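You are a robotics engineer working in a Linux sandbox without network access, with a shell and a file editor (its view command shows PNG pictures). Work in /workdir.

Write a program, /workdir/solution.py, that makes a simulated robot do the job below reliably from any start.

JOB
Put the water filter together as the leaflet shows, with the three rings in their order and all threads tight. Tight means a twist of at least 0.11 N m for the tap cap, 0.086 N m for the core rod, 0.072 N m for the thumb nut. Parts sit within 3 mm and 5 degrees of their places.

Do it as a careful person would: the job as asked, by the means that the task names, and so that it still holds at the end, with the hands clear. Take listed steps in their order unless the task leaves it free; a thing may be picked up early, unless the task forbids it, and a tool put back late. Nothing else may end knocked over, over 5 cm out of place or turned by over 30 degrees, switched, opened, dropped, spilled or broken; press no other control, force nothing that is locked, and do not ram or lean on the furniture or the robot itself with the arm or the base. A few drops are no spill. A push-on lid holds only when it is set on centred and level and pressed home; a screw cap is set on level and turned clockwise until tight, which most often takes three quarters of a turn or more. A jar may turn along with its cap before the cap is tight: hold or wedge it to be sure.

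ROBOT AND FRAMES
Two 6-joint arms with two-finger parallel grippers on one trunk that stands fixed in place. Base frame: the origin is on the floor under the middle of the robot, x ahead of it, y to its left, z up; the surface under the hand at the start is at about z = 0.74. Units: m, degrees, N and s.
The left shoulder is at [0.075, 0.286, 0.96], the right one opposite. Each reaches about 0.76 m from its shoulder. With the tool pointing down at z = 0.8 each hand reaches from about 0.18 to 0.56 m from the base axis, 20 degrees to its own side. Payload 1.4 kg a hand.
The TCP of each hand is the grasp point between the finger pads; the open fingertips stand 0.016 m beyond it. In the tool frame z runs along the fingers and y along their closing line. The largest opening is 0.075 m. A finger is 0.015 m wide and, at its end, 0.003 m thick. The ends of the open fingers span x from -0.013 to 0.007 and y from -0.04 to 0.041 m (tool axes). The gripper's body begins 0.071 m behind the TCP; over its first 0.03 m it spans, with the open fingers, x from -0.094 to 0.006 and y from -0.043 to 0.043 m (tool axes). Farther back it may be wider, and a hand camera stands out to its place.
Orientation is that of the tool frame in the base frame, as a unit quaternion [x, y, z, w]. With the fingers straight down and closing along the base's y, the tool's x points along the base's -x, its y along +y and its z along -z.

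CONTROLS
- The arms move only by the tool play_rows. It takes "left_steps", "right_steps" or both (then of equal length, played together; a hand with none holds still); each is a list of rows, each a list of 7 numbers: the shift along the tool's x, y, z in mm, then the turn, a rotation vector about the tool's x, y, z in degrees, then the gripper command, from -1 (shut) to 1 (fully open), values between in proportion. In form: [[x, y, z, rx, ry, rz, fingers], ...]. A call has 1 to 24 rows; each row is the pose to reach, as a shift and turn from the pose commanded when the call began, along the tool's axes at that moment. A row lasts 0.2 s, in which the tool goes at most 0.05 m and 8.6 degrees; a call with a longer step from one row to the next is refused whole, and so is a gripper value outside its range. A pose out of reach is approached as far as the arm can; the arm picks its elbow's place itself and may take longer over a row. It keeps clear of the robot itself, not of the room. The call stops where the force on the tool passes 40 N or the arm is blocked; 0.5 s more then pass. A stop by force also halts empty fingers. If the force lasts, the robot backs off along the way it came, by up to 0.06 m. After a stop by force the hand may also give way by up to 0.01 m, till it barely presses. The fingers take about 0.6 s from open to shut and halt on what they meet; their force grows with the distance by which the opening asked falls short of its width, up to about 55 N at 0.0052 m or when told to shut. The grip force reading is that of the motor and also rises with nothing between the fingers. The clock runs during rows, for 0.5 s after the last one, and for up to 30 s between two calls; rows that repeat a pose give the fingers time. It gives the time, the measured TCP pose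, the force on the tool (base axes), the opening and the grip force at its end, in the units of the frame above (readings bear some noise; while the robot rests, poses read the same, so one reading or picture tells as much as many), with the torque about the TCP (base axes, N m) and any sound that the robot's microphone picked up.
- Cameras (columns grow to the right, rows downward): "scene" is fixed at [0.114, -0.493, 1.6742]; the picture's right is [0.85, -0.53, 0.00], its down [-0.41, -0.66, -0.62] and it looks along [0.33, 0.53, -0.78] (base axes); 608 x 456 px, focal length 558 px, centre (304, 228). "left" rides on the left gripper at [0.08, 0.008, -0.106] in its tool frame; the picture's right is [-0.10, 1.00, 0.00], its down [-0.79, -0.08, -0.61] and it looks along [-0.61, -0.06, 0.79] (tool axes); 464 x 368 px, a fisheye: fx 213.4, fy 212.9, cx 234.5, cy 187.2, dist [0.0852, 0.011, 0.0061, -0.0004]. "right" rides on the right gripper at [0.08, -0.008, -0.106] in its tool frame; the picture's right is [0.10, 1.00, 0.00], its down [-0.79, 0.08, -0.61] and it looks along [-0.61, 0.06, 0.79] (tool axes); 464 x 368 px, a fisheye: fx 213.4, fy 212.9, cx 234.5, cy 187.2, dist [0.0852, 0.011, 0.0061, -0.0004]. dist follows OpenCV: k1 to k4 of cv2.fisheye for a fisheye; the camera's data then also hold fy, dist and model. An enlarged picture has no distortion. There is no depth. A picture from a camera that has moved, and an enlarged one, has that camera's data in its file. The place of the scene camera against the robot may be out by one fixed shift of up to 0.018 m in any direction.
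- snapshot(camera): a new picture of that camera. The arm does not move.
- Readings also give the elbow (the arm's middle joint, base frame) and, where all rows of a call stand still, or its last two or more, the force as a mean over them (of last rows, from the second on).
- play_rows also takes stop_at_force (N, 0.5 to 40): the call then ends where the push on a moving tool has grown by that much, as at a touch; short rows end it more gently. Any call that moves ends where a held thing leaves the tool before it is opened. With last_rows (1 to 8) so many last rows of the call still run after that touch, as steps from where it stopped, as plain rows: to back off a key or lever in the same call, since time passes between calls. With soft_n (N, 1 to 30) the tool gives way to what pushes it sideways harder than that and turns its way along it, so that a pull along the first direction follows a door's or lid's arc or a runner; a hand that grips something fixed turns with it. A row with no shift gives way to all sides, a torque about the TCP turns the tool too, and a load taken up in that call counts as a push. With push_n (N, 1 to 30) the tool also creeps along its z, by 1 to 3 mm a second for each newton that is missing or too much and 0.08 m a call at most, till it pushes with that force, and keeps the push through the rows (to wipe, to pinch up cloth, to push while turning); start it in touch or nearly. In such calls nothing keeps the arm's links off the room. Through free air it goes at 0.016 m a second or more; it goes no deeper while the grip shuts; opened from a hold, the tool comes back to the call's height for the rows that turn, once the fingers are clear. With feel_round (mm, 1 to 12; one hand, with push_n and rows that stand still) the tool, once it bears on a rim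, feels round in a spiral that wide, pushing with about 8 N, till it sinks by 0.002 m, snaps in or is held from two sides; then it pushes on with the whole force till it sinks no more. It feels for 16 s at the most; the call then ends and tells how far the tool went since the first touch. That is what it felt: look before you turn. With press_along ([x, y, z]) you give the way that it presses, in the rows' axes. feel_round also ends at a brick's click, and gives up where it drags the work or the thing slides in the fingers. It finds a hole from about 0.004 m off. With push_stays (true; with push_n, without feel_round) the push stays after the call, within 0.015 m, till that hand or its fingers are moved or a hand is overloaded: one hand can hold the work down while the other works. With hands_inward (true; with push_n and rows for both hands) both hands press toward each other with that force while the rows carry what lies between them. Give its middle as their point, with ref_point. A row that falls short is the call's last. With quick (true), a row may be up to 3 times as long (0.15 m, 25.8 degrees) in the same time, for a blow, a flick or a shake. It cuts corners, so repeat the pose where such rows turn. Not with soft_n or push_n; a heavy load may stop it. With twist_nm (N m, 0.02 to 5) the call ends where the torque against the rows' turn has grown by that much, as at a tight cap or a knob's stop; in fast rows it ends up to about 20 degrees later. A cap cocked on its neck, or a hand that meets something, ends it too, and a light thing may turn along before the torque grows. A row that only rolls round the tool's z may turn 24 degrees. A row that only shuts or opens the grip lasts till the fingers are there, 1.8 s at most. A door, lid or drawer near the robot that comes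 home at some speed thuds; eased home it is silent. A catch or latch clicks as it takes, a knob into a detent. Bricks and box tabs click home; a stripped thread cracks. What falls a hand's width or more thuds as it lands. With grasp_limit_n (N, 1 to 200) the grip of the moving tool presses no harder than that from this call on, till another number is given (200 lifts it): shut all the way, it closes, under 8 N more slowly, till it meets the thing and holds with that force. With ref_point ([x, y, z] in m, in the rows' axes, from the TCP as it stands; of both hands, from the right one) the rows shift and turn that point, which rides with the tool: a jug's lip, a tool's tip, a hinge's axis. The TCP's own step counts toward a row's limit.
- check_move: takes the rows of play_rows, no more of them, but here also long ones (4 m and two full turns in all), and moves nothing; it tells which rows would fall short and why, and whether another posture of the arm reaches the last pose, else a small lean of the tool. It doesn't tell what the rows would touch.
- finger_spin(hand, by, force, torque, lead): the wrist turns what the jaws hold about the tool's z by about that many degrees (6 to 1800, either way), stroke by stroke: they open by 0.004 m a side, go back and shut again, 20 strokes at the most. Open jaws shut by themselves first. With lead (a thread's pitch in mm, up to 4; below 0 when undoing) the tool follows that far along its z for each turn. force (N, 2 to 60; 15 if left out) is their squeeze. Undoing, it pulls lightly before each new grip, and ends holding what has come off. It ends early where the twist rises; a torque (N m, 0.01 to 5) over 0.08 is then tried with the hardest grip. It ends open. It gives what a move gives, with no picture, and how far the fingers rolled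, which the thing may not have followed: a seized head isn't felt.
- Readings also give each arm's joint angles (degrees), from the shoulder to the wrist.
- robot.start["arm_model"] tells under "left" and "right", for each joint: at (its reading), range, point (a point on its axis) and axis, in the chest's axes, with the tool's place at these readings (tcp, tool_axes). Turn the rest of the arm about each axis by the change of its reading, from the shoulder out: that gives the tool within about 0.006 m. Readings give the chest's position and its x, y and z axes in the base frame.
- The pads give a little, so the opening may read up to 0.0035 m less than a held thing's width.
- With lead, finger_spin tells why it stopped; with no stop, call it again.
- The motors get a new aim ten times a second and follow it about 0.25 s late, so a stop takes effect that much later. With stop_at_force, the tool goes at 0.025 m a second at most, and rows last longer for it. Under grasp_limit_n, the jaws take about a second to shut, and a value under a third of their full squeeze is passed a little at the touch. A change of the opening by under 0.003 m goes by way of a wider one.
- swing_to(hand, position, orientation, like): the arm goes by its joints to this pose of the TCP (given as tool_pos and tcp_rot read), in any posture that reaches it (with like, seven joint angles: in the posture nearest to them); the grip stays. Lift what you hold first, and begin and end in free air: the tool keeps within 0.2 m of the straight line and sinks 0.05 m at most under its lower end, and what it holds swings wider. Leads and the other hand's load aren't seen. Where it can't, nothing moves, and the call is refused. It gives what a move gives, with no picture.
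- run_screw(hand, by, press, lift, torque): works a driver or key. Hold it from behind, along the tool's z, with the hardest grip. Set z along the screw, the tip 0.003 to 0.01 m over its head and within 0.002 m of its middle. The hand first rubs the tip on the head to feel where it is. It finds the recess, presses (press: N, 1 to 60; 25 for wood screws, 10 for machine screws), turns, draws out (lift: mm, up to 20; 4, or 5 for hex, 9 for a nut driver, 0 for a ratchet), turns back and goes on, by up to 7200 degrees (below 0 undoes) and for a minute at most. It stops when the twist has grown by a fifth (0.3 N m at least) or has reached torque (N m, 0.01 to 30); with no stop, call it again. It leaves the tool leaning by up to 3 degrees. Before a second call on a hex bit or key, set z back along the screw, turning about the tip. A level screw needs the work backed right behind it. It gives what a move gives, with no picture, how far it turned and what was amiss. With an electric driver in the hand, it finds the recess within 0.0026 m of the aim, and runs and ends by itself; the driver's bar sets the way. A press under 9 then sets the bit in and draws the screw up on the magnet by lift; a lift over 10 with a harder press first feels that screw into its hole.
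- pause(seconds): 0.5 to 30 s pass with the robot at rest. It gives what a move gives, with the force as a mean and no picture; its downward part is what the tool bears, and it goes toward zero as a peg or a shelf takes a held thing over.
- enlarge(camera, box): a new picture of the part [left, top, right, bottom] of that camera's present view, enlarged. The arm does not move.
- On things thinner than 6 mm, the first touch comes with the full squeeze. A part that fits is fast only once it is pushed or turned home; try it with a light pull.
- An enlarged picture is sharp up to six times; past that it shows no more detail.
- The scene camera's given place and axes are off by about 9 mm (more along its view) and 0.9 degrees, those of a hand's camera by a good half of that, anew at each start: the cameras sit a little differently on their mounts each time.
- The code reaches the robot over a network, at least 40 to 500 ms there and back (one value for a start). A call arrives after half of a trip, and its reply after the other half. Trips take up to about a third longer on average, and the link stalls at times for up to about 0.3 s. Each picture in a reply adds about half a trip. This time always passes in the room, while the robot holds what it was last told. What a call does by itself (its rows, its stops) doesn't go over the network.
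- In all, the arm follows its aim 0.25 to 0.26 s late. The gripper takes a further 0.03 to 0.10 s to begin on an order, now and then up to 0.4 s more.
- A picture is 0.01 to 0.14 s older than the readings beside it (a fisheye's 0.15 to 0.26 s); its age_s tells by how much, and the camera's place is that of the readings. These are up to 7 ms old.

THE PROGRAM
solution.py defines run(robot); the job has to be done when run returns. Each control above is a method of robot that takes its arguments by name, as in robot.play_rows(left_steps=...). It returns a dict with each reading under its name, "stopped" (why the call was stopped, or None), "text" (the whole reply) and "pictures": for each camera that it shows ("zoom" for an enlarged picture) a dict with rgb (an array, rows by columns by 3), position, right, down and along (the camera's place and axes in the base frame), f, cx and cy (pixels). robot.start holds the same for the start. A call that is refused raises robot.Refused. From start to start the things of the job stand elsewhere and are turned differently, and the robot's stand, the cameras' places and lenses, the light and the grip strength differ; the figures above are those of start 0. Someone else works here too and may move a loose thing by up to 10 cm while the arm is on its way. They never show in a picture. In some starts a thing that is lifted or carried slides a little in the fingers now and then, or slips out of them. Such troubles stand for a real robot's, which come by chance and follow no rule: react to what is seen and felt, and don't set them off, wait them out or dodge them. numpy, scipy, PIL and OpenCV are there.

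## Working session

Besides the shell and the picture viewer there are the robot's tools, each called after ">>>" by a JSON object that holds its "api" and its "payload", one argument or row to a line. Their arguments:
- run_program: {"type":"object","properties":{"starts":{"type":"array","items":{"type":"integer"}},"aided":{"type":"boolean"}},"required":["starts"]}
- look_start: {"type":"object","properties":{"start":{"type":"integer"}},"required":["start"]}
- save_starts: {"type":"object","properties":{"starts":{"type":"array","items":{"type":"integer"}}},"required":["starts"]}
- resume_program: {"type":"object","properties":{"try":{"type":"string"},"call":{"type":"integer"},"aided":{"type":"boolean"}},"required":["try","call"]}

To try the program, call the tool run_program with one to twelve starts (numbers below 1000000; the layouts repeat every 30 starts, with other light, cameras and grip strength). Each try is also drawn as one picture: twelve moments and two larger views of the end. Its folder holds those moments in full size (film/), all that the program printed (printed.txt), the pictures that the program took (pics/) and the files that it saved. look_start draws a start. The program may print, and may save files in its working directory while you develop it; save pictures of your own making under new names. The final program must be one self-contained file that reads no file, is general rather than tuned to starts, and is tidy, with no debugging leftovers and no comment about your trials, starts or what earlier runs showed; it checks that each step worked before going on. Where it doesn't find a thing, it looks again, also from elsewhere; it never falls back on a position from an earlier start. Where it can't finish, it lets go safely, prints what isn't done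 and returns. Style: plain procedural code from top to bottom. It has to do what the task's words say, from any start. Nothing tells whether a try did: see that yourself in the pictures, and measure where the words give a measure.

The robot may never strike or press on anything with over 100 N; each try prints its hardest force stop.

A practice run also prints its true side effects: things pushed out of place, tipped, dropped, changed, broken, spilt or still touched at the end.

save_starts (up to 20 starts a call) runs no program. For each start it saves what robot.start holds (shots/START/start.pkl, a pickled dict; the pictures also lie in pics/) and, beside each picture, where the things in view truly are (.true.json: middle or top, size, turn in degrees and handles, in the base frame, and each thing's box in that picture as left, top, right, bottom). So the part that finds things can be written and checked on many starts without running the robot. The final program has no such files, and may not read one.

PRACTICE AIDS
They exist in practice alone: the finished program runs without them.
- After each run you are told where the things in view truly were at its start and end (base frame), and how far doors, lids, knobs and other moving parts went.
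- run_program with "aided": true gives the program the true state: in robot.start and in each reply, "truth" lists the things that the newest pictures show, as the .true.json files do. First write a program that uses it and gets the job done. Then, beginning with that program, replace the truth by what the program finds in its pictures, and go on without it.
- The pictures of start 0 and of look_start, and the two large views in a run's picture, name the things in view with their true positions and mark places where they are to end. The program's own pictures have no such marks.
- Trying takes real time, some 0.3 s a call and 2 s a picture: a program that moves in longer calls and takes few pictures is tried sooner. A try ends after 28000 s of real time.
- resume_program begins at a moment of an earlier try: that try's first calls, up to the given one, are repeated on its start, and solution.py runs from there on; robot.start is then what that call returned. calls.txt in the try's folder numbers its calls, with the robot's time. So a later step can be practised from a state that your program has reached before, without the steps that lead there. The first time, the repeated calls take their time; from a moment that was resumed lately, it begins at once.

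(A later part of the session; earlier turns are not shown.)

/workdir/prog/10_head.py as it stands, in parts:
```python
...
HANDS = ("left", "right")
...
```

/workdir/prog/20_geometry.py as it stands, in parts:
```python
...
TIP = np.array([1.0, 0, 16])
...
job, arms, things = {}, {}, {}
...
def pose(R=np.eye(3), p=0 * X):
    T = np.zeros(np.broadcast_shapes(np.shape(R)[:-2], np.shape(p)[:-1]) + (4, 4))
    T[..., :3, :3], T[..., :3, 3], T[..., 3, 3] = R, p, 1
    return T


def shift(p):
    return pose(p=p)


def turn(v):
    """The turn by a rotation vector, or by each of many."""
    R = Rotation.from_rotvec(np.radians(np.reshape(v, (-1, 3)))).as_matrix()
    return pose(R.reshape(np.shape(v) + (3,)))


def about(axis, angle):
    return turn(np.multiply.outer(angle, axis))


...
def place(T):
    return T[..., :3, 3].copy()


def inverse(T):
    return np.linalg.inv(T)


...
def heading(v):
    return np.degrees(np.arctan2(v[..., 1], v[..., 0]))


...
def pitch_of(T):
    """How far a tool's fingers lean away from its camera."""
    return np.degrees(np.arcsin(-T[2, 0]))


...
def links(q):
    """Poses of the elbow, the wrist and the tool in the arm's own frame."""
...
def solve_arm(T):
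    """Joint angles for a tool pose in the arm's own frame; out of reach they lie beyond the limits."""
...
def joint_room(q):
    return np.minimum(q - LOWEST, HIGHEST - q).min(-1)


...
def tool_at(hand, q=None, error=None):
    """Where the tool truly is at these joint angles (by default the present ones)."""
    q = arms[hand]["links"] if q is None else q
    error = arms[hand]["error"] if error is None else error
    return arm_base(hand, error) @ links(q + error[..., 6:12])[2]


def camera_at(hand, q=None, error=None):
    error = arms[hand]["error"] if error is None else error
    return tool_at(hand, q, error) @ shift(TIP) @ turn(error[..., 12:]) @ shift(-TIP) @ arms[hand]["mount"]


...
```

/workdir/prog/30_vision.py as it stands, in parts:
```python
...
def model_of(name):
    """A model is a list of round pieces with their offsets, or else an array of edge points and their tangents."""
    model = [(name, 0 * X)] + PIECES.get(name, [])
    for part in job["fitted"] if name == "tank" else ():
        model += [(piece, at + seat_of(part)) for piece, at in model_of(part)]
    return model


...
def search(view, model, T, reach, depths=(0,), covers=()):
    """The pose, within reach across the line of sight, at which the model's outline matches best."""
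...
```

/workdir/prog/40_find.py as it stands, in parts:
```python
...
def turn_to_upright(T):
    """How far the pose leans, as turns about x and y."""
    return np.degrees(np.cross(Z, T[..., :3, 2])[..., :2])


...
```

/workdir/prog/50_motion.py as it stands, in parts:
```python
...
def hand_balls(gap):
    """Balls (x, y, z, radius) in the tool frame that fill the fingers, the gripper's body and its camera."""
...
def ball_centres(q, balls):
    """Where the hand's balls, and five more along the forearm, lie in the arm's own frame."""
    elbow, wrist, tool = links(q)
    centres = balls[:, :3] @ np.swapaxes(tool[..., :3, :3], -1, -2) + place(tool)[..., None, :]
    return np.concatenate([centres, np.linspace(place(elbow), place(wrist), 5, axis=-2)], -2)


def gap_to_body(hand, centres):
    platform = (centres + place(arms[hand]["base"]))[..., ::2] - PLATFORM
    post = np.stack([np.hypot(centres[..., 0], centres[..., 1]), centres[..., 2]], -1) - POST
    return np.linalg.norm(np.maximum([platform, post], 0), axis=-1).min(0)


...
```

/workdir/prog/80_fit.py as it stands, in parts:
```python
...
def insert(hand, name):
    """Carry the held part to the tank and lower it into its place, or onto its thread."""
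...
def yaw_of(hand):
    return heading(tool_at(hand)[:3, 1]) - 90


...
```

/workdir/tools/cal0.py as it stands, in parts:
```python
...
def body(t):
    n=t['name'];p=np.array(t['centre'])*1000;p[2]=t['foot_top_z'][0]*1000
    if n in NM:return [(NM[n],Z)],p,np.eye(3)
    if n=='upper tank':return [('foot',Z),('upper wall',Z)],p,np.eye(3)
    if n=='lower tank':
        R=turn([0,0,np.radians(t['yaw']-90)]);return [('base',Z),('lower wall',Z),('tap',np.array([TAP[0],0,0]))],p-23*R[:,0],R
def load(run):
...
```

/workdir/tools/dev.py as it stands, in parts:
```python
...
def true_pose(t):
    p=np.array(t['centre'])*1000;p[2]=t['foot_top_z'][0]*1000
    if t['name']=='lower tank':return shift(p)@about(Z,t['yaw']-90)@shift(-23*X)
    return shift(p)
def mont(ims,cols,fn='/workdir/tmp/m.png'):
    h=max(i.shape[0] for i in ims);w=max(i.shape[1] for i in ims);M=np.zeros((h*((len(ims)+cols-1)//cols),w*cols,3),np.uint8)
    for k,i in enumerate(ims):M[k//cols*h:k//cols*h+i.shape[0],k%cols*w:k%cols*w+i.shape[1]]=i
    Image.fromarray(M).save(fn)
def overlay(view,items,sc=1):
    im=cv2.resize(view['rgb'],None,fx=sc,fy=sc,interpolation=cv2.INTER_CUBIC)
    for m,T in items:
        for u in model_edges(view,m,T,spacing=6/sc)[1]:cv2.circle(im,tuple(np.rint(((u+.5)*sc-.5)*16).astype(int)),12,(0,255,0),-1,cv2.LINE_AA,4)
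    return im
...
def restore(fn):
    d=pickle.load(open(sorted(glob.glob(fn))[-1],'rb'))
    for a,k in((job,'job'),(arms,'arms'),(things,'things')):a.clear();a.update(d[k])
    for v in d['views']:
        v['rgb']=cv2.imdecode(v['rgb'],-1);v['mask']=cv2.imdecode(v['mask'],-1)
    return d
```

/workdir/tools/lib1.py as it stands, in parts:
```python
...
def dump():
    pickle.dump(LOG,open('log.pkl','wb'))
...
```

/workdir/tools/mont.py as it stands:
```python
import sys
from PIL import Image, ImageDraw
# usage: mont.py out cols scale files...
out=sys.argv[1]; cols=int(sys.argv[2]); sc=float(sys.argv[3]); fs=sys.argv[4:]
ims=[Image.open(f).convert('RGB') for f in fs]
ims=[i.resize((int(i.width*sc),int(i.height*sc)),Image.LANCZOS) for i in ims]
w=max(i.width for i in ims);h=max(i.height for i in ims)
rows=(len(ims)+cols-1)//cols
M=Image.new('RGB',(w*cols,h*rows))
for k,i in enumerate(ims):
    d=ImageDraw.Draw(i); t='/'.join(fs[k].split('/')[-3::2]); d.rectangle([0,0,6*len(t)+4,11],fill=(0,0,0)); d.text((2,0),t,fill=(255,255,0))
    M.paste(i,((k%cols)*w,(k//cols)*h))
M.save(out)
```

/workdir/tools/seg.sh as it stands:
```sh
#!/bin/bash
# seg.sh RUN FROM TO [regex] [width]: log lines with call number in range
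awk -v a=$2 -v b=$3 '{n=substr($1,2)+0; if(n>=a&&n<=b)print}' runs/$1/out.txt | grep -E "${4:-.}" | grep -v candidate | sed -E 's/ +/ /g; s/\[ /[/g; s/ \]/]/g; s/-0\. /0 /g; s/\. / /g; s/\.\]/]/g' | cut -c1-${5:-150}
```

```bash
cd /workdir && for s in 0 3 4 6 14 15 19 5 9 10 16 1; do grep "TROUBLE" runs/021_start$s/out.txt | awk -v s=$s 'NR<=4{printf "%s%s; ",(NR==1?"\n" s ": ":""),$0}' | sed 's/TROUBLE //g'; done; echo; ls runs/021_start1/pics | sed -n '100,106p'; cat runs/021_start1/pics/$(ls runs/021_start1/pics | grep json | sed -n 60p) | head -c 600; sed -n 118,121p runs/021_start1/calls.txt | cut -c1-100
```

```text
0: [70 94] the right hand was stopped on its way; [246 280] the tank is not where it was; [275 315] the fingers have lost the cap; [312 341] the cap is nowhere in sight; 
3: [762 863] the tank is not where it was; [795 894] the tank is nowhere in sight; [828 925] the tank is nowhere in sight; [859 956] the tank is nowhere in sight; 
4: [66 129] the left hand was stopped on its way; [78 144] the tank is not where it was; [115 199] the plunger does not go all the way down; [140 229] the cap is not where it was; 
6: [294 305] the tank is not where it was; [295 308] the fingers have lost the gasket; [332 334] the gasket is nowhere in sight; [363 357] the gasket is nowhere in sight; 
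14: [77 107] the tank is not where it was; [141 165] the tank is not where it was; [161 186] the plunger is not where it was; [195 213] the plunger is nowhere in sight; 
15: [139 179] the fingers missed the cap; [176 213] the cap is nowhere in sight; [195 233] the cap is not where it was; [215 254] the cap is not where it was; 
19: [76 105] the upper tank is nowhere in sight; [393 506] the rod is not where it was; [563 751] the red ring is not where it was; [594 796] the yellow ring is not where it was; 
5: [44 70] the black ring is not where it was; [90 136] the tank is not where it was; [315 398] the gasket is not where it was; [346 435] the rod is not where it was; 
10: [270 285] the rod is not where it was; [486 528] the black ring is not where it was; [574 625] the fingers do not get down beside the nut; [582 635] the fingers do not get down beside the nut; 
16: [804 950] the lid is not where it was; 
122_right.png
123_zoom.json
123_zoom.png
126_right.json
126_right.png
127_right.json
127_right.png
{"position": [0.4627, -0.2433, 0.8767], "right": [-0.8226, -0.5657, -0.0572], "down": [-0.1939, 0.1845, 0.9635], "along": [-0.5345, 0.8037, -0.2615], "f": 945.4, "cx": 234.4, "cy": 355.1, "age_s": 0.164}118 165.2 s snapshot
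119 165.5 s snapshot
120 165.9 s enlarge
121 167.1 s play_rows
```

```bash
cd /workdir && ls runs/021_start1/pics | grep json | wc -l; grep -cE "snapshot|enlarge" runs/021_start1/calls.txt; ls runs/021_start1/pics | grep json | sed 's/_.*//' | tr '\n' ' ' | cut -c1-330; ls runs/021_start1/pics | tail -2
```

```text
311
308
000 000 000 003 004 007 008 010 011 014 015 017 018 021 022 024 025 026 029 030 031 033 034 037 038 040 041 044 045 046 049 061 064 076 077 079 087 088 090 091 092 097 099 100 109 110 113 114 121 122 123 126 127 128 133 134 135 138 139 140 147 148 150 155 157 158 165 166 167 174 175 176 182 183 185 191 192 193 200 201 202 208 20
805_zoom.json
805_zoom.png
```

```bash
cd /workdir && cat > tools/tanks.py <<'E'
# dataset of tank sightings (from logs) with truth -> tmp/tanks.pkl
from dev import *
import re
out={}
for r in sorted(glob.glob('runs/'+sys.argv[1])):
    js=sorted(glob.glob(r+'/pics/*.json'),key=lambda f:int(os.path.basename(f).split('_')[0]))[3:]
    calls=[int(l.split()[0]) for l in open(r+'/calls.txt') if 'snapshot' in l or 'enlarge' in l];J=dict(zip(calls,js))
    pk=sorted(glob.glob(r+'/k*.pkl'));pn=[int(os.path.basename(p)[1:5]) for p in pk]
    S=[];true=None;cur=None;loaded=None;L=open(r+'/out.txt').readlines();stage=0
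    for i,l in enumerate(L):
        m=re.search(r'tank \[\s*(\S+)\s+(\S+)\] (\S+)/(\d+)',l)
        if m and ' T [' in l:true=[float(m[1]),float(m[2]),float(m[3])-90,float(m[4])]
        stage+='DONE' in l
        m=re.search(r'\[(\d+) \d+\]\s+see tank \[(.*?)\] \[(.*?)\] (\S+) (\S+)',l)
        if not m or float(m[5])<.4:continue
        n=int(m[1]);k=max(j for j,x in enumerate(pn) if x<n)
        if loaded!=k:
            d=restore(pk[k]);loaded=k;cur=place(things['tank']['pose'])
        hand=next(h for c in range(n,0,-1) if c in J for h in HANDS if h in os.path.basename(J[c]))
        p=json.load(open(J[n]));P=pose(Rotation.from_matrix(np.array([p['right'],p['down'],p['along']]).T).as_matrix(),1000*np.array(p['position']))
        q=solve_arm(inverse(arms[hand]['base'])@P@inverse(arms[hand]['given mount']))
        at=cur+np.array(m[2].split(),float);cur=np.r_[at[:2],740]
        T=shift(at)@turn(np.r_[np.array(m[3].split(),float),0])@about(Z,float(m[4]))
        S.append(dict(n=n,hand=hand,q=q,seen=inverse(camera_at(hand,q))@T,T=T,true=true,stage=stage,held='line up' in L[i-1] or any('stroke' in x and int(x[1:].split()[0])>=n-3 for x in L[i-3:i])))
    d=restore(pk[-1]);out[r]=dict(S=S,arms=d['arms'],job=d['job'])
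pickle.dump(out,open('tmp/tanks.pkl','wb'))
for r in list(out)[1:3]:
    print(r,out[r]['arms']['right']['error'])
    last=0
    for s in out[r]['S']:
        if s['hand']=='right' and s['stage'] in(1,4) and np.abs(s['q']-last).max()>12:
            last=s['q'];print(s['n'],s['stage'],s['held'],s['q'].round(),(place(s['T'])-[*s['true'][:2],740]).round(1),round(heading(s['T'][:3,0])-s['true'][2],1))
E
python tools/tanks.py '021_*'
```

```text
runs/021_start1 [-12.46   1.55   3.12   0.12  -1.76   0.04   0.23   1.96  -0.04  -1.34  -1.65   0.61  -0.07   0.17   0.26]
104 1 True [ 19.   9. 125.  18.  24. -35.] [-5.6  4.2  2.8] -0.0
120 1 False [  16.   33.   96.   61.   36. -107.] [-11.1   2.4   2.2] -0.1
182 1 False [  16.   26.  110.   55.   36. -107.] [-11.    3.1   1.9] -0.4
189 1 True [ 24.   3. 144.   1.  13. -17.] [-4.7  3.4  3.7] 0.1
195 1 True [ 28.   2. 145.  -2.   2.  -0.] [-3.6  2.7  3.1] -0.1
202 1 True [ 32.   3. 143.   1.  -9.  16.] [-3.1  2.6  3. ] -0.0
208 1 True [ 35.   5. 140.   7. -19.  32.] [-3.8  1.9  2.9] -0.1
273 4 True [34. 24. 77. 61.  1.  4.] [-3.2  2.   1.9] 0.1
286 4 False [ 31.  33.  66.  81.  23. -89.] [-8.3  0.8  1.1] 0.1
391 4 True [ 33.  27.  79.  63.  19. -54.] [-5.8  3.   0.7] 0.6
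399 4 True [ 34.  24.  82.  57.  15. -37.] [-5.2  3.3  1. ] 0.5
407 4 True [ 34.  23.  85.  54.  10. -23.] [-5.2  2.5  0.8] -0.5
runs/021_start10 [-5.16 -0.14 -0.63 -0.27 -1.61  0.02  0.13  2.37 -1.92 -0.46  0.74 -0.41 -0.04  1.01 -0.39]
89 1 True [ 23.   2. 134.  19.  25. -39.] [7.5 8.6 1.5] 0.8
106 1 False [  21.   27.  106.   61.   33. -112.] [2.2 6.9 0. ] 0.7
175 1 True [ 25.  -3. 148.   6.  22. -34.] [9.3 8.6 0.8] 0.2
183 1 False [  22.   20.  117.   57.   33. -111.] [4.2 6.9 0.2] 0.3
193 1 True [ 20.  14. 127.  43.  35. -94.] [8.5 5.8 0.1] -0.5
201 1 True [ 21.   8. 135.  30.  34. -74.] [7.4 7.9 0.4] -0.0
209 1 True [ 23.   2. 142.  18.  29. -55.] [7.3 8.7 0.6] 0.4
298 4 True [38. 15. 87. 58.  1. -0.] [4.1 5.2 1.7] -0.7
312 4 False [ 35.  24.  79.  76.  21. -84.] [1.9 4.5 0.3] 0.3
403 4 True [ 37.  16.  93.  54.  10. -25.] [3.4 6.5 0.5] 0.3
411 4 True [38. 15. 94. 51.  4. -9.] [4.8 7.  1.2] 0.6
419 4 True [39. 15. 95. 51. -2.  6.] [4.4 6.7 1.2] 0.7
```

```bash
cd /workdir && cat > tools/cal7.py <<'E'
from dev import *
from scipy.optimize import least_squares
D=pickle.load(open('tmp/tanks.pkl','rb'))
def grav(q):
    def U(q):
        e,w,t=links(q);return 1.0*e[...,2,3]+.8*w[...,2,3]+1.0*place(t@shift([-35,0,-110]))[...,2]
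    return -(U(q[:,None]+1e-2*np.eye(6))-U(q)[:,None])/np.radians(1e-2)*9.81e-3
usual=np.r_[0,0,0,0,-1,np.zeros(10)];spread=np.r_[12,6,5,.4,.6,.2,.5,.8,.8,2,2,3,.4,.4,.3]
EXT={'none':(0,[]),'sag':(6,[0,.3,.3,2,3,10]),'scale':(6,[1]*6),'tool':(3,[4]*3),'wave':(12,[.7]*12)}
R={k:[] for k in EXT}
for r,d in D.items():
  pk=pickle.load(open(sorted(glob.glob(r+'/k*mapped.pkl'))[0],'rb'));arms.clear();arms.update(d['arms'])
  tp={t['mark']:place(true_pose(pk['truth'][n])) for n,t in pk['things'].items() if t.get('mark') is not None and n in pk['truth']}
  hand='right'
  A=[s for s in pk['job']['sightings'] if s['hand']==hand and s['mark'] in tp]
  B=[];
  for s in d['S']:
      if s['hand']==hand and s['true'][3]==0 and np.linalg.norm(place(s['T'])[:2]-s['true'][:2])<25 and all(np.abs(s['q']-b['q']).max()>8 for b in B):B.append(s)
  if len(B)<15:continue
  q=np.array([s['q'] for s in A+B]);seen=np.array([s['seen'] for s in A+B]);P=np.array([tp[s['mark']] for s in A]+[[*s['true'][:2],740] for s in B])
  W=np.array([s['weight'] for s in A]+[np.diag([1.4,1.4,1.4,3,3])]*len(B));G=grav(q)
  for k,(n,sp) in EXT.items():
    def miss(x):
        e=x[15:]*sp;dq=0;off=np.eye(4)
        if k=='sag':dq=G*e
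        if k=='scale':dq=(q-[20,20,90,50,0,0])*e/100
        if k=='wave':dq=np.sin(np.radians(q))*e[:6]+np.cos(np.radians(q))*e[6:];dq=dq-dq.mean(0)
        if k=='tool':off=shift(e)
        T=tool_at(hand,q+dq,x[:15])@off@shift(TIP)@turn(x[12:15])@shift(-TIP)@arms[hand]['mount']@seen
        return np.c_[place(T)-P,turn_to_upright(T)]
    f=lambda x:np.r_[np.einsum('nij,nj->ni',W,miss(x)).ravel(),(x[:15]-usual)/spread,x[15:]]
    s=least_squares(f,np.r_[arms[hand]['error'],np.zeros(n)],loss='soft_l1',f_scale=2,max_nfev=25);m=miss(s.x)
    before=np.array([place(b['T'])-[*b['true'][:2],740] for b in B]).std(0)
    R[k].append(f"{r[9:]} cost {s.cost:.0f} tank {m[len(A):,:3].std(0)} "+(f"before {before} err-now {(s.x[:15]-arms[hand]['error']).round(1)[6:]}" if k=='none' else f"{s.x[15:]*sp}"))
for k in R:print(k);print('\n'.join(R[k]))
E
python tools/cal7.py | sed -E 's/ +/ /g'
```

```text
none
start1 cost 307 tank [2.1 0.88 0.82] before [2.24 1.03 1.37] err-now [-0.1 -0.9 0.5 -0. 0.2 -0. -0.1 0.1 -0.1]
start10 cost 376 tank [1.61 1.21 0.63] before [2.31 1.34 0.98] err-now [-0.3 -0.8 1.3 -0.5 0.1 1.4 0.1 0. -1.5]
start16 cost 322 tank [1.73 0.99 0.63] before [1.91 1.01 1.04] err-now [ 0.3 -0.7 0.3 0.2 0.2 0.5 -0.1 0.1 -0.6]
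start19 cost 289 tank [1.52 1.12 0.81] before [1.97 1.48 1.05] err-now [ 0.1 -0.9 1.2 -0.5 0.2 0.4 -0.2 0.1 -0.5]
start3 cost 380 tank [1.47 1.37 0.94] before [1.75 1.41 1.23] err-now [ 0.2 -0.8 0.4 0.3 0.2 0.3 -0. 0.1 -0.4]
start5 cost 665 tank [2.45 5.66 0.6 ] before [2.54 5.61 1.33] err-now [-0.2 -1.2 -0.4 1.2 0.2 0.1 -0.2 0.1 -0.3]
start9 cost 392 tank [2.13 0.88 0.93] before [2.08 0.97 1.45] err-now [ 0.1 -1.3 -0.1 0.8 0.1 0.2 -0.1 -0. -0.3]
sag
start1 cost 199 tank [1.23 0.73 0.54] [-0. 0.04 0.02 0.73 1.86 -2.49]
start10 cost 212 tank [1.02 0.7 0.5 ] [-0. 0.07 -0.01 0.8 1.4 -1.88]
start16 cost 219 tank [1.24 1.09 0.55] [ 0. 0.07 -0.06 0.64 1.19 -2.34]
start19 cost 154 tank [1.09 0.76 0.65] [-0. 0.06 -0.04 0.67 1.95 -8.45]
start3 cost 222 tank [1.05 0.73 0.78] [ 0. 0.03 -0.04 0.86 1.82 -0.91]
start5 cost 474 tank [2.12 4.98 0.6 ] [-0. 0.04 0.11 0.71 3.55 13.34]
start9 cost 206 tank [1.12 0.93 0.59] [-0. 0.03 0.03 0.69 2.52 -7.64]
scale
start1 cost 206 tank [1.64 0.82 0.61] [-0.16 0.02 -0.49 -1.15 -1.51 -0.13]
start10 cost 236 tank [1.33 0.91 0.58] [-0.05 -0.24 -0.85 -1.47 -1.23 -0.08]
start16 cost 227 tank [1.49 1.09 0.63] [-0.3 0.21 -0.43 -1.02 -1.02 -0.02]
start19 cost 168 tank [1.36 0.93 0.78] [-0.26 0.03 -0.56 -1.1 -1.52 -0.07]
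start3 cost 238 tank [1.18 0.85 0.87] [-0.05 -0.09 -0.54 -1.45 -1.48 0.01]
start5 cost 460 tank [1.96 4.94 0.67] [-0.24 -1.14 -1.09 -1.44 -3.52 -0.11]
start9 cost 217 tank [1.33 0.81 0.57] [ 0.08 -0.39 -0.7 -1.46 -2.08 0.21]
tool
start1 cost 190 tank [0.88 0.64 0.6 ] [ 0.23 -0.97 -7.08]
start10 cost 238 tank [1.06 1.16 0.51] [-0.61 1.1 -7.05]
start16 cost 210 tank [1. 1.16 0.67] [ 1.15 0.45 -5.24]
start19 cost 150 tank [1.15 0.79 0.63] [ 0.06 0.08 -6.28]
start3 cost 227 tank [1.06 1.03 0.72] [ 0.08 -0.29 -6.85]
start5 cost 443 tank [2.85 4.1 0.63] [ 0.53 -0.63 -10.14]
start9 cost 211 tank [0.96 0.9 0.49] [-0.05 -0.65 -7.42]
wave
start1 cost 202 tank [1.59 0.81 0.62] [-0.04 0.19 -0.23 -0.21 -0.84 -0.15 -0.34 0.16 0.25 0.58 0.47 0.46]
start10 cost 222 tank [1.35 0.9 0.71] [ 0.18 -0.24 -0.11 -0.39 -0.89 -0.07 0.8 -0.41 0.52 0.69 -0.23 0.51]
start16 cost 225 tank [1.5 1.06 0.64] [-0.13 0.08 0.04 -0.62 -0.66 0.03 0.36 0.02 0.31 0.35 -0.09 -0.15]
start19 cost 165 tank [1.41 0.88 0.82] [-0.02 0.18 -0.14 -0.27 -0.84 -0.05 0.43 0.32 0.31 0.56 0.49 0.26]
start3 cost 234 tank [1.24 0.85 0.88] [ 0.05 -0.11 0.02 -0.36 -0.89 0.02 0.44 -0.04 0.32 0.82 0.06 0.12]
start5 cost 452 tank [1.73 5.04 0.62] [-0.27 -0.68 0.22 -0.11 -1.99 -0.2 -0.91 -0.53 0.54 1.01 0.29 0.18]
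start9 cost 206 tank [1.24 0.73 0.61] [ 0.15 -0.27 -0.1 -0.38 -1.13 0.01 -0.14 -0.32 0.42 0.72 0.37 0.81]
```

```bash
cd /workdir && grep -h " fingers [lr]" runs/02[01]_*/out.txt | sed 's/.*fingers//; s/[][]//g' | awk '{n[$1]++;x[$1]+=$2;y[$1]+=$3;z[$1]+=$4}END{for(k in n)print k,x[k]/n[k],y[k]/n[k],z[k]/n[k]}'
python - <<'E'
s=open('tools/cal7.py').read()
s=s.replace("EXT={'none':(0,[]),'sag':(6,[0,.3,.3,2,3,10]),'scale':(6,[1]*6),'tool':(3,[4]*3),'wave':(12,[.7]*12)}","EXT={'both':(9,[0,.3,.3,2,3,4,6,6,10]),'depth':(8,[0,.3,.3,2,3,4,10,2])}")
s=s.replace("        if k=='tool'","        sn=seen\n        if k=='both':dq=G*e[:6];off=shift(e[6:])\n        if k=='depth':dq=G*e[:6];off=shift(e[6]*Z);sn=seen.copy();sn[:,2,3]*=1+e[7]/100\n        if k=='tool'").replace("['mount']@seen","['mount']@sn").replace("if len(B)<15:","if len(B)<15 or r.endswith('t5'):")
open('tools/cal8.py','w').write(s)
E
python tools/cal8.py | sed -E 's/ +/ /g'
```

```text
left -0.441667 -0.554167 -1
right -2.0125 -0.116667 -0.304167
both
start1 cost 180 tank [0.82 0.61 0.58] [-0. 0.02 0.09 0.41 0.95 -0.37 0.95 -0.87 -3.1 ]
start10 cost 199 tank [1.03 0.77 0.48] [ 0. 0.05 -0. 0.68 0.91 0.09 0.86 1.04 -0.94]
start16 cost 193 tank [0.88 1.02 0.63] [-0. 0.04 -0.02 0.52 0.76 0.7 2.02 0.63 -0.65]
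start19 cost 136 tank [1.08 0.71 0.62] [ 0. 0.04 0.01 0.42 1.09 1.06 1.01 0.18 -2.27]
start3 cost 202 tank [0.95 0.76 0.74] [ 0. 0.02 0. 0.74 1.43 0.84 1.48 -0.08 -0.36]
start9 cost 191 tank [0.95 0.83 0.53] [ 0. 0.03 0.02 0.45 1.68 -1.35 0.81 -0.48 -2.44]
depth
start1 cost 185 tank [0.88 0.64 0.58] [ 0. 0.02 0.07 0.35 0.77 -0.39 -3.65 -0.23]
start10 cost 205 tank [1.02 0.73 0.49] [ 0. 0.06 -0. 0.52 0.48 0.01 -2.99 -0.04]
start16 cost 196 tank [0.93 0.96 0.62] [ 0. 0.04 -0.02 0.31 0.25 0.3 -2.49 -0.51]
start19 cost 136 tank [1.08 0.69 0.61] [-0. 0.04 0.02 0.36 0.96 0.81 -2.42 -0.35]
start3 cost 203 tank [0.98 0.75 0.74] [ 0. 0.02 0.01 0.62 1.18 0.73 -1.01 -0.47]
start9 cost 190 tank [0.97 0.84 0.52] [-0. 0.03 0.03 0.43 1.7 -1.26 -1.92 -0.34]
```

```bash
cd /workdir && tools/seg.sh 021_start0 64 71 'grip|park|##|TROUBLE|shut' 190; echo; tools/seg.sh 021_start4 40 165 'grip|park|##|TROUBLE|shut|sight|site|lower|tight' 175 | awk '!s[substr($0,index($0,"]"))]++' | head -48
```

```text
[65 87] grip nut 4.01 right 41 pitch, yaw, side, ahead 41 150 1 1.97
[65 87] park nut right [400 -460 740]
[70 94] ## play_rows ["right hand out of reach, approached as far as the arm can: row 2 (row 2: the arm would meet the robot's body; short by 0.005 m and 0.0 degrees)"]
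[70 94] TROUBLE the right hand was stopped on its way
[70 94] grip deck 2.37 left 47 pitch, yaw, side, ahead 21 -40 1 0.0
[70 94] grip nut 0.82 left 41 pitch, yaw, side, ahead 5 -70 1 -0.21
[70 94] grip nut 3.69 left 49 pitch, yaw, side, ahead -5 30 1 1.45
[70 94] park nut left [290 500 740]

[40 78] sight black ring [7.3 4.3 -1.1] [-0.5 0.3] 0.58 1.0
[45 86] shut black ring 42.1 25.2 T [103.4 148.6 4] rel 122 tilt 0 tank [450 -30] -95/0
[52 97] sight black ring [0.6 -0.3 -0.7] [-0.1 0.3] 0.53 1.0
[52 97] tank grip 3.89 left 34 28 -90
[52 97] tank grip 3.94 right 34 21 -10
[54 101] sight tank [0.1 -0.9 1.7] [-0.2 -0.1] 0.59 0.71
[57 108] shut tank 15.9 21.4 T [0 0 0] rel 0 tilt 0 tank [450 -30] -95/0
[64 121] sight tank [-0.1 3.6 0.8] [0 -0.1] 0.52 0.7
[64 121] grip plunger 4.13 left 23 pitch, yaw, side, ahead 13 -90 1 1.95
[66 129] ## play_rows ["left hand out of reach, approached as far as the arm can: row 15 (row 15: the arm would meet the robot's body; short by 0.014 m and 0.0 degrees)"]
[66 129] TROUBLE the left hand was stopped on its way
[70 132] sight plunger [0.9 -0.2 0.7] [0.5 0] 0.69 1.0
[74 140] shut plunger 10.7 24.2 T [40.3 -116 0] rel 86 tilt 1 tank [326 -26] 0/0
[78 144] TROUBLE the tank is not where it was
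[107 188] lower 63 [1.2 1.1 63.3] T [1.3 0 73] rel 115 tilt 5 tank [326 -26] 0/0
[108 189] lower 46.0 [3.2 2.4 58.5] T [2.3 1 70] rel 114 tilt 6 tank [326 -27] 0/1
[110 194] lower 46.0 [4.9 3.5 58.9] T [1.3 2 70] rel 115 tilt 6 tank [327 -28] 0/2
[112 199] lower 46.0 [0.8 0.9 56] T [0.3 0 65] rel 115 tilt 5 tank [326 -26] 0/0
[115 199] TROUBLE the plunger does not go all the way down
[129 217] lower 63 [0.6 -0.5 63.8] T [0.3 0 65] rel 114 tilt 1 tank [326 -26] 0/0
[130 218] lower 46.0 [0.9 0.4 46.7] T [-0.7 0 47] rel 114 tilt 1 tank [326 -26] 0/0
[136 223] grip cap 1.77 right 43 pitch, yaw, side, ahead 46 90 1 0.16
[136 223] grip cap 3.82 left 51 pitch, yaw, side, ahead -5 -90 1 1.45
[136 223] park cap left [320 450 740]
[139 229] sight cap [10.5 -7.9 -4] [0 -0.5] 0.02 0.0
[140 229] TROUBLE the cap is not where it was
[140 229] grip cap 1.02 left 43 pitch, yaw, side, ahead 13 -80 1 0.24
[140 229] grip cap 2.72 left 43 pitch, yaw, side, ahead 13 -80 1 1.94
[143 234] sight cap [0 -4.7 -2.6] [-0.9 -0] 0.63 0.97
[145 238] ## play_rows ["left hand out of reach, approached as far as the arm can: row 2 (row 2: the arm would meet the robot's body; short by 0.012 m and 0.0 degrees)"]
[145 238] grip cap 0.55 left 43 pitch, yaw, side, ahead 13 -80 1 0.24
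[145 238] grip cap 2.25 left 43 pitch, yaw, side, ahead 13 -80 1 1.94
[149 242] sight cap [0 -1.2 -0.6] [-1 -0] 0.67 0.97
[150 244] ## play_rows ["left hand out of reach, approached as far as the arm can: row 1 (row 1: the arm would meet the robot's body; short by 0.003 m and 0.0 degrees)"]
[150 244] grip cap -0.04 left 43 pitch, yaw, side, ahead 13 -80 1 0.25
[150 244] grip cap 1.65 left 43 pitch, yaw, side, ahead 13 -80 1 1.94
[154 248] sight cap [0 -1 -0.1] [-1 -0] 0.67 0.97
[156 252] ## play_rows ["left hand out of reach, approached as far as the arm can: row 1 (row 1: the arm would meet the robot's body; short by 0.007 m and 0.0 degrees)"]
[156 252] grip cap -0.64 left 43 pitch, yaw, side, ahead 13 -80 1 0.25
[156 252] grip cap 1.05 left 43 pitch, yaw, side, ahead 13 -80 1 1.94
[160 256] sight cap [-0.2 0 -0.5] [-0.9 0] 0.68 0.97
[162 260] ## play_rows ["left hand out of reach, approached as far as the arm can: row 1 (row 1: the arm would meet the robot's body; short by 0.005 m and 0.0 degrees)"]
[162 260] grip cap -1.24 left 43 pitch, yaw, side, ahead 13 -80 1 0.26
[162 260] grip cap 0.44 left 43 pitch, yaw, side, ahead 13 -80 1 1.94
[163 262] tight way -4.05 [1.6 40]
```

```bash
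cd /workdir && cat exp/body1.py | head -30; cat > tmp/g.py <<'E'
import sys;sys.path.insert(0,'tools')
from dev import *
for f,h in [('021_start0/k0070','right'),('021_start4/k0066','left'),('021_start4/k0145','left'),('021_start4/k0150','left'),('021_start4/k0156','left'),('021_start4/k0162','left'),('020_start11/k0053','right')]:
    d=restore('runs/'+f+'*trouble.pkl');a=arms[h];balls=hand_balls(a['gap']);c=ball_centres(a['q'],balls);r=np.r_[balls[:,3],[40]*5]
    g=gap_to_body(h,c)-r;k=np.argsort(g)[:3];T=a['base']@links(a['q'])[2]
    print(f,a['q'].round(),place(T).round(),round(yaw_of(h)),round(pitch_of(T)),[(balls[i].round().tolist() if i<len(balls) else i-len(balls),round(g[i],1).item()) for i in k],a['error'][9:12].round(1))
E
python tmp/g.py
```

```text
def experiment(robot):
    set_up(robot);out=[]
    for y,xs in((-150,(150,190,220,250,280)),(-20,(190,240)),(-440,(200,250))):
      for x in xs:
        for yaw in(-60,0,30,60,90,130):
            for pitch in(-15,5,21,35,46):
                T=np.array([stance('right',x,y,z,yaw,pitch) for z in np.linspace(230,23,24)])
                steps=inverse(read_pose(robot.start,'right'))@T
                try:r=robot.check_move(right_steps=np.c_[place(steps),turn_of(steps),np.zeros(24)].tolist())['text']
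                except robot.Refused as e:r='REF '+str(e)
                out.append((x,y,yaw,pitch,T,r))
    pickle.dump(out,open('body.pkl','wb'));keep('start')
021_start0/k0070 [  50.   38.  111.   41.   41. -101.] [213.   2. 764.] -210 41 [([-77.0, 33.0, -58.0, 13.0], 7.7), ([-64.0, 30.0, -43.0, 9.0], 11.5), ([-52.0, 27.0, -30.0, 7.0], 15.3)] [-0.3  0.7 -2.7]
021_start4/k0066 [-73.  54.  55.  58.  -3.  19.] [ 214. -176.  849.] -90 14 [([3.0, -16.0, -18.0, 4.0], 33.0), ([0.0, -18.0, -30.0, 7.0], 33.0), ([-22.0, -15.0, -8.0, 3.0], 33.1)] [ 0.5 -2.5 -1.8]
021_start4/k0145 [-66.  33. 108.  27.  -2.  16.] [218. -40. 786.] -80 12 [([-6.0, -34.0, -58.0, 13.0], 6.8), ([-29.0, -34.0, -58.0, 13.0], 9.9), ([-10.0, -28.0, -86.0, 18.0], 10.7)] [ 0.3 -2.5 -1.9]
021_start4/k0150 [-66.  31. 108.  29.  -2.  16.] [217. -40. 800.] -80 13 [([-6.0, -34.0, -58.0, 13.0], 6.5), ([-29.0, -34.0, -58.0, 13.0], 10.6), ([-2.0, -31.0, -43.0, 9.0], 13.2)] [ 0.3 -2.5 -1.9]
021_start4/k0156 [-66.  32. 108.  27.  -2.  16.] [217. -40. 790.] -80 13 [([-6.0, -34.0, -58.0, 13.0], 5.9), ([-29.0, -34.0, -58.0, 13.0], 9.0), ([-53.0, -34.0, -58.0, 13.0], 12.2)] [ 0.2 -2.5 -1.8]
021_start4/k0162 [-66.  33. 108.  27.  -2.  16.] [217. -40. 787.] -80 12 [([-6.0, -34.0, -58.0, 13.0], 6.0), ([-29.0, -34.0, -58.0, 13.0], 9.1), ([-10.0, -28.0, -86.0, 18.0], 11.2)] [ 0.2 -2.5 -1.8]
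020_start11/k0053 [-39.  14. 141.  10.  -5.   4.] [ 257. -476.  777.] -49 16 [([88.0, 0.0, -116.0, 20.0], -0.8), ([60.0, 0.0, -114.0, 9.0], 30.5), ([40.0, 0.0, -114.0, 9.0], 45.4)] [-2.   0.9  5.1]
```

```bash
cd /workdir && ls runs/021_start4/film | head -20; python tools/mont.py tmp/m.png 2 0.9 $(ls runs/021_start4/film/* | tail -2)
```

```text
00_0s.png
01_17s.png
02_30s.png
03_78s.png
04_97s.png
05_110s.png
06_132s.png
07_150s.png
08_179s.png
09_211s.png
10_235s.png
11_267s.png
```

View /workdir/tmp/m.png

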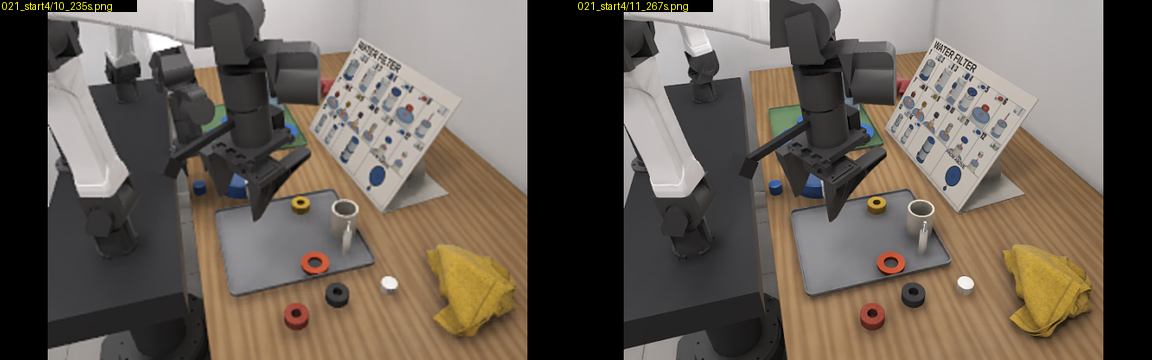

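```bash
cd /workdir && cat > tmp/g.py <<'E'
import sys;sys.path.insert(0,'tools')
from dev import *
import re,collections
restore('runs/019_start0/k*start.pkl');out=pickle.load(open('runs/019_start0/body.pkl','rb'));h='right'
balls=hand_balls(37.5)[:-4];r=np.r_[balls[:,3],[40]*5];D=collections.defaultdict(list)
for x,y,yaw,pitch,T,t in out:
    bad=[int(m) for m in re.findall(r"row (\d+)[^;\n]*body",t)]
    if not bad or min(bad)<2:continue
    k=min(bad)-1;q=solve_arm(inverse(arms[h]['base'])@T[[k-1,k]])
    if joint_room(q).min()<0:continue
    g=gap_to_body(h,ball_centres(q,balls))-r;i=g[1].argmin()
    D[tuple(balls[i].round().tolist()) if i<len(balls) else i-len(balls)].append((round(g[1].min()),round(g[0].min()),x,y,yaw,pitch))
for k,v in D.items():print(k,len(v),sorted(v)[-3:])
E
python tmp/g.py; tools/seg.sh 021_start4 64 70 . 200; sed -n 64,68p runs/021_start4/calls.txt
```

```text
(-9.0, -20.0, 14.0, 2.0) 1 [(-1, 8, 150, -150, -60, -15)]
(5.0, -20.0, 14.0, 2.0) 11 [(7, 12, 190, -150, -60, 5), (9, 13, 190, -150, -60, 21), (26, 33, 200, -440, -60, 21)]
(-9.0, 20.0, 14.0, 2.0) 7 [(-1, 8, 150, -150, 130, -15), (5, 12, 190, -150, 130, 5), (6, 13, 190, -150, 130, 21)]
(5.0, 20.0, 14.0, 2.0) 20 [(9, 13, 190, -20, 60, 21), (15, 19, 200, -440, 60, -15), (17, 19, 200, -440, 60, 5)]
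(-10.0, 0.0, -86.0, 18.0) 1 [(60, 62, 150, -150, 60, 21)]
(-44.0, 0.0, -175.0, 68.0) 14 [(51, 51, 280, -150, 0, 46), (55, 61, 200, -440, -60, 35), (75, 80, 280, -150, 0, 21)]
(-6.0, -31.0, -58.0, 13.0) 7 [(21, 24, 220, -150, -60, 5), (34, 35, 250, -440, -60, 35), (34, 36, 250, -150, -60, 35)]
(-2.0, -28.0, -43.0, 9.0) 2 [(0, 3, 200, -440, 0, 46), (0, 5, 190, -150, 0, 35)]
(0.0, -25.0, -30.0, 7.0) 2 [(5, 10, 190, -150, 0, 46), (5, 12, 190, -20, 0, 46)]
(4.0, 21.0, 1.0, 3.0) 2 [(11, 12, 190, -150, 30, 5), (15, 18, 200, -440, 60, 21)]
(5.0, 21.0, 8.0, 2.0) 3 [(10, 14, 190, -20, 60, 35), (11, 16, 190, -20, 60, 46), (15, 19, 190, -150, 30, 21)]
(-15.0, 21.0, 8.0, 2.0) 1 [(4, 12, 190, -150, 130, -15)]
(-2.0, 20.0, 14.0, 2.0) 1 [(7, 13, 190, -150, 130, 35)]
(-10.0, -28.0, -86.0, 18.0) 5 [(35, 36, 250, -150, -60, 21), (42, 49, 250, -150, 0, 35), (49, 51, 250, -150, 0, 21)]
(-10.0, 28.0, -86.0, 18.0) 3 [(14, 16, 220, -150, 30, 21), (38, 41, 250, -150, 30, 21), (67, 68, 280, -150, 30, 21)]
(-6.0, 31.0, -58.0, 13.0) 8 [(27, 31, 240, -20, 30, 35), (32, 39, 240, -20, 30, 46), (34, 40, 240, -20, 60, 46)]
(-2.0, 28.0, -43.0, 9.0) 3 [(14, 15, 220, -150, 60, 35), (21, 24, 220, -150, 90, 5), (21, 25, 220, -150, 90, 35)]
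(-52.0, 25.0, -30.0, 7.0) 3 [(-2, 7, 220, -150, 130, -15), (9, 14, 220, -150, 130, 5), (10, 16, 220, -150, 130, 21)]
(-64.0, 28.0, -43.0, 9.0) 1 [(11, 15, 220, -150, 130, 35)]
(-77.0, 31.0, -58.0, 13.0) 4 [(7, 13, 250, -150, 130, 5), (14, 17, 220, -150, 130, 46), (19, 20, 250, -150, 130, 21)]
4 3 [(9, 9, 250, -440, -60, 46), (21, 27, 280, -150, 30, 46), (34, 35, 250, -150, 30, 35)]
3 2 [(52, 56, 280, -150, 30, 35), (67, 71, 280, -150, 0, 35)]
(4.0, 22.0, -8.0, 3.0) 1 [(7, 12, 190, -20, 30, 35)]
(3.0, 23.0, -18.0, 4.0) 1 [(5, 11, 190, -20, 30, 46)]
(0.0, 25.0, -30.0, 7.0) 3 [(5, 12, 200, -440, 30, 46), (10, 15, 200, -440, 30, 35), (11, 15, 200, -440, 30, 21)]
[64 121] sight tank [-0.1 3.6 0.8] [0 -0.1] 0.52 0.7
[64 121] grip plunger 4.13 left 23 pitch, yaw, side, ahead 13 -90 1 1.95
[66 129] ## play_rows ["left hand out of reach, approached as far as the arm can: row 15 (row 15: the arm would meet the robot's body; short by 0.014 m and 0.0 degrees)"]
[66 129] TROUBLE the left hand was stopped on its way
[66 129] grip plunger 4.13 left 23 pitch, yaw, side, ahead 13 -90 1 1.95
[69 132] still moving [-1.1 -0.5 0.7]
[70 132] sight plunger [0.9 -0.2 0.7] [0.5 0] 0.69 1.0
64 121.7 s enlarge
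65 125.1 s play_rows
66 129.2 s play_rows
67 131.1 s play_rows
68 132.3 s swing_to
```

```bash
cd /workdir && sed -i 's/hand_balls(37.5)\[:-4\]/hand_balls(37.5)/; s/sorted(v)\[-3:\]/sorted(v)[-2:]/; s/for k,v in D.items():/for k,v in D.items():\n  if max(v)[0]>6:/' tmp/g.py && python tmp/g.py; python - <<'E'
import pickle
o=pickle.load(open('runs/019_start0/body.pkl','rb'));print([t[-1][:420] for t in o if t[:4]==(280,-150,0,21)])
print(pickle.load(open('runs/021_start4/k0066_trouble.pkl','rb'))['job']['reply']['text'][-330:])
E
```

```text
(5.0, -20.0, 14.0, 2.0) 9 [(7, 12, 190, -150, -60, 5), (9, 13, 190, -150, -60, 21)]
(88.0, 0.0, -116.0, 20.0) 45 [(6, 6, 250, -150, -60, 21), (11, 11, 220, -150, 60, 21)]
(5.0, 20.0, 14.0, 2.0) 17 [(15, 19, 200, -440, 60, -15), (17, 19, 200, -440, 60, 5)]
(-44.0, 0.0, -175.0, 68.0) 4 [(0, 3, 190, -150, 90, 46), (7, 9, 200, -440, 90, -15)]
(-6.0, -31.0, -58.0, 13.0) 3 [(17, 20, 220, -150, -60, 21), (21, 24, 220, -150, -60, 5)]
(4.0, 21.0, 1.0, 3.0) 2 [(11, 12, 190, -150, 30, 5), (15, 18, 200, -440, 60, 21)]
(-2.0, 20.0, 14.0, 2.0) 1 [(7, 13, 190, -150, 130, 35)]
(-6.0, 31.0, -58.0, 13.0) 4 [(19, 21, 220, -150, 60, 5), (20, 23, 220, -150, 90, 21)]
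(-2.0, 28.0, -43.0, 9.0) 2 [(21, 24, 220, -150, 90, 5), (21, 25, 220, -150, 90, 35)]
(-52.0, 25.0, -30.0, 7.0) 3 [(9, 14, 220, -150, 130, 5), (10, 16, 220, -150, 130, 21)]
(-64.0, 28.0, -43.0, 9.0) 1 [(11, 15, 220, -150, 130, 35)]
(-77.0, 31.0, -58.0, 13.0) 4 [(14, 17, 220, -150, 130, 46), (19, 20, 250, -150, 130, 21)]
(4.0, 22.0, -8.0, 3.0) 1 [(7, 12, 190, -20, 30, 35)]
(5.0, 21.0, 8.0, 2.0) 2 [(10, 14, 190, -20, 60, 35), (11, 16, 190, -20, 60, 46)]
(0.0, 25.0, -30.0, 7.0) 2 [(10, 15, 200, -440, 30, 35), (11, 15, 200, -440, 30, 21)]
["right hand would fall short: row 22, 23, 24 (row 22: the arm would meet the robot's body; short by 0.012 m and 0.0 degrees; no clear posture reaches the last pose from here; it does with the tool turned by [-10.0, 11.0, -4.0] degrees about the base axes)"]
4, -0.04]
right_finger_gap: 0.0289
right_gripper_force: 0.0
right_joint angles: [-21.7, -3.5, 0.0, 101.8, 80.0, 87.8, -49.7]
right_elbow: [0.0641, -0.3011, 1.2241]
left joints allow a turn about the tool's z of: [100.0, -140.0]
chest position: [-0.0001, 0.0, 0.9602]
chest axes: [[1.0, 0.0, 0.0], [0.0, 1.0, 0.0], [0.0, 0.0, 1.0]]
```

```bash
cd /workdir && for a in "4 76 78" "14 75 77" "14 139 141" "5 88 90" "0 243 246" "3 760 762" "6 292 294"; do set -- $a; echo "start $1"; tools/seg.sh 021_start$1 $2 $3 'see tank|line up' 110; done; cat > tmp/g.py <<'E'
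import sys;sys.path.insert(0,'tools')
from dev import *
ims=[[],[]]
for f in ['4/k0078','14/k0077','14/k0141','5/k0090','3/k0762','6/k0294']:
    d=restore('runs/021_start'+f+'_lost*.pkl')
    for i in (0,1):ims[i].append(cv2.resize(overlay(d['views'][i],[(model_of('tank'),things['tank']['pose'])]),None,fx=.7,fy=.7,interpolation=cv2.INTER_AREA))
mont(ims[0]+ims[1],6)
E
python tmp/g.py
```

```text
start 4
[78 144] line up plunger in hand [0.3 -0.8 -2] [1.5 0.2] 0.64
[78 144] see tank [-0.9 -5.9 0.4] [-1.1 -0.5] -90.41 0.36
[78 144] see tank [-2.8 -3.9 3.1] [-1.6 0.3] 0.69 0.23
start 14
[77 107] line up plunger in hand [-0.3 -0.5 0.1] [1.3 0.6] 0.61
[77 107] see tank [-3.6 -7.5 1.4] [-1.9 0.9] -90.09 0.27
[77 107] see tank [16 -135.8 1.9] [-0.7 -4.2] 42.68 0.11
start 14
[141 165] see tank [-1 0.1 2.8] [-0.3 0.1] -89.75 0.35
[141 165] see tank [16.6 -122.2 8] [-2.5 -2.2] 4.89 0.11
start 5
[90 136] line up plunger in hand [0 -0.1 -0.1] [-0.4 -0.7] 0.65
[90 136] see tank [0.9 -1.8 1.2] [-0.7 -0.4] -89.98 0.35
[90 136] see tank [77.8 -107.5 4.6] [-1 1.1] 115.05 0.15
start 0
[246 280] see tank [-5 -0.9 2.1] [0.1 -0.5] -129.48 0.35
[246 280] see tank [-5 -0.3 2.2] [0.1 -0.3] -118.02 0.35
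start 3
[762 863] see tank [-1.3 7.8 -3.2] [1.4 -0.8] -140.03 0.34
[762 863] see tank [-144 -199.5 -28] [0.8 -0.1] 104.9 0.27
start 6
[294 305] line up gasket in hand [-1.1 -0.2 -0.7] [-0.3 0.5] 0.95
[294 305] see tank [7.7 5.6 3.8] [1.6 -2.8] -147.98 0.34
[294 305] see tank [201.7 118.7 -25.2] [0.1 1.4] 13.14 0.1
```

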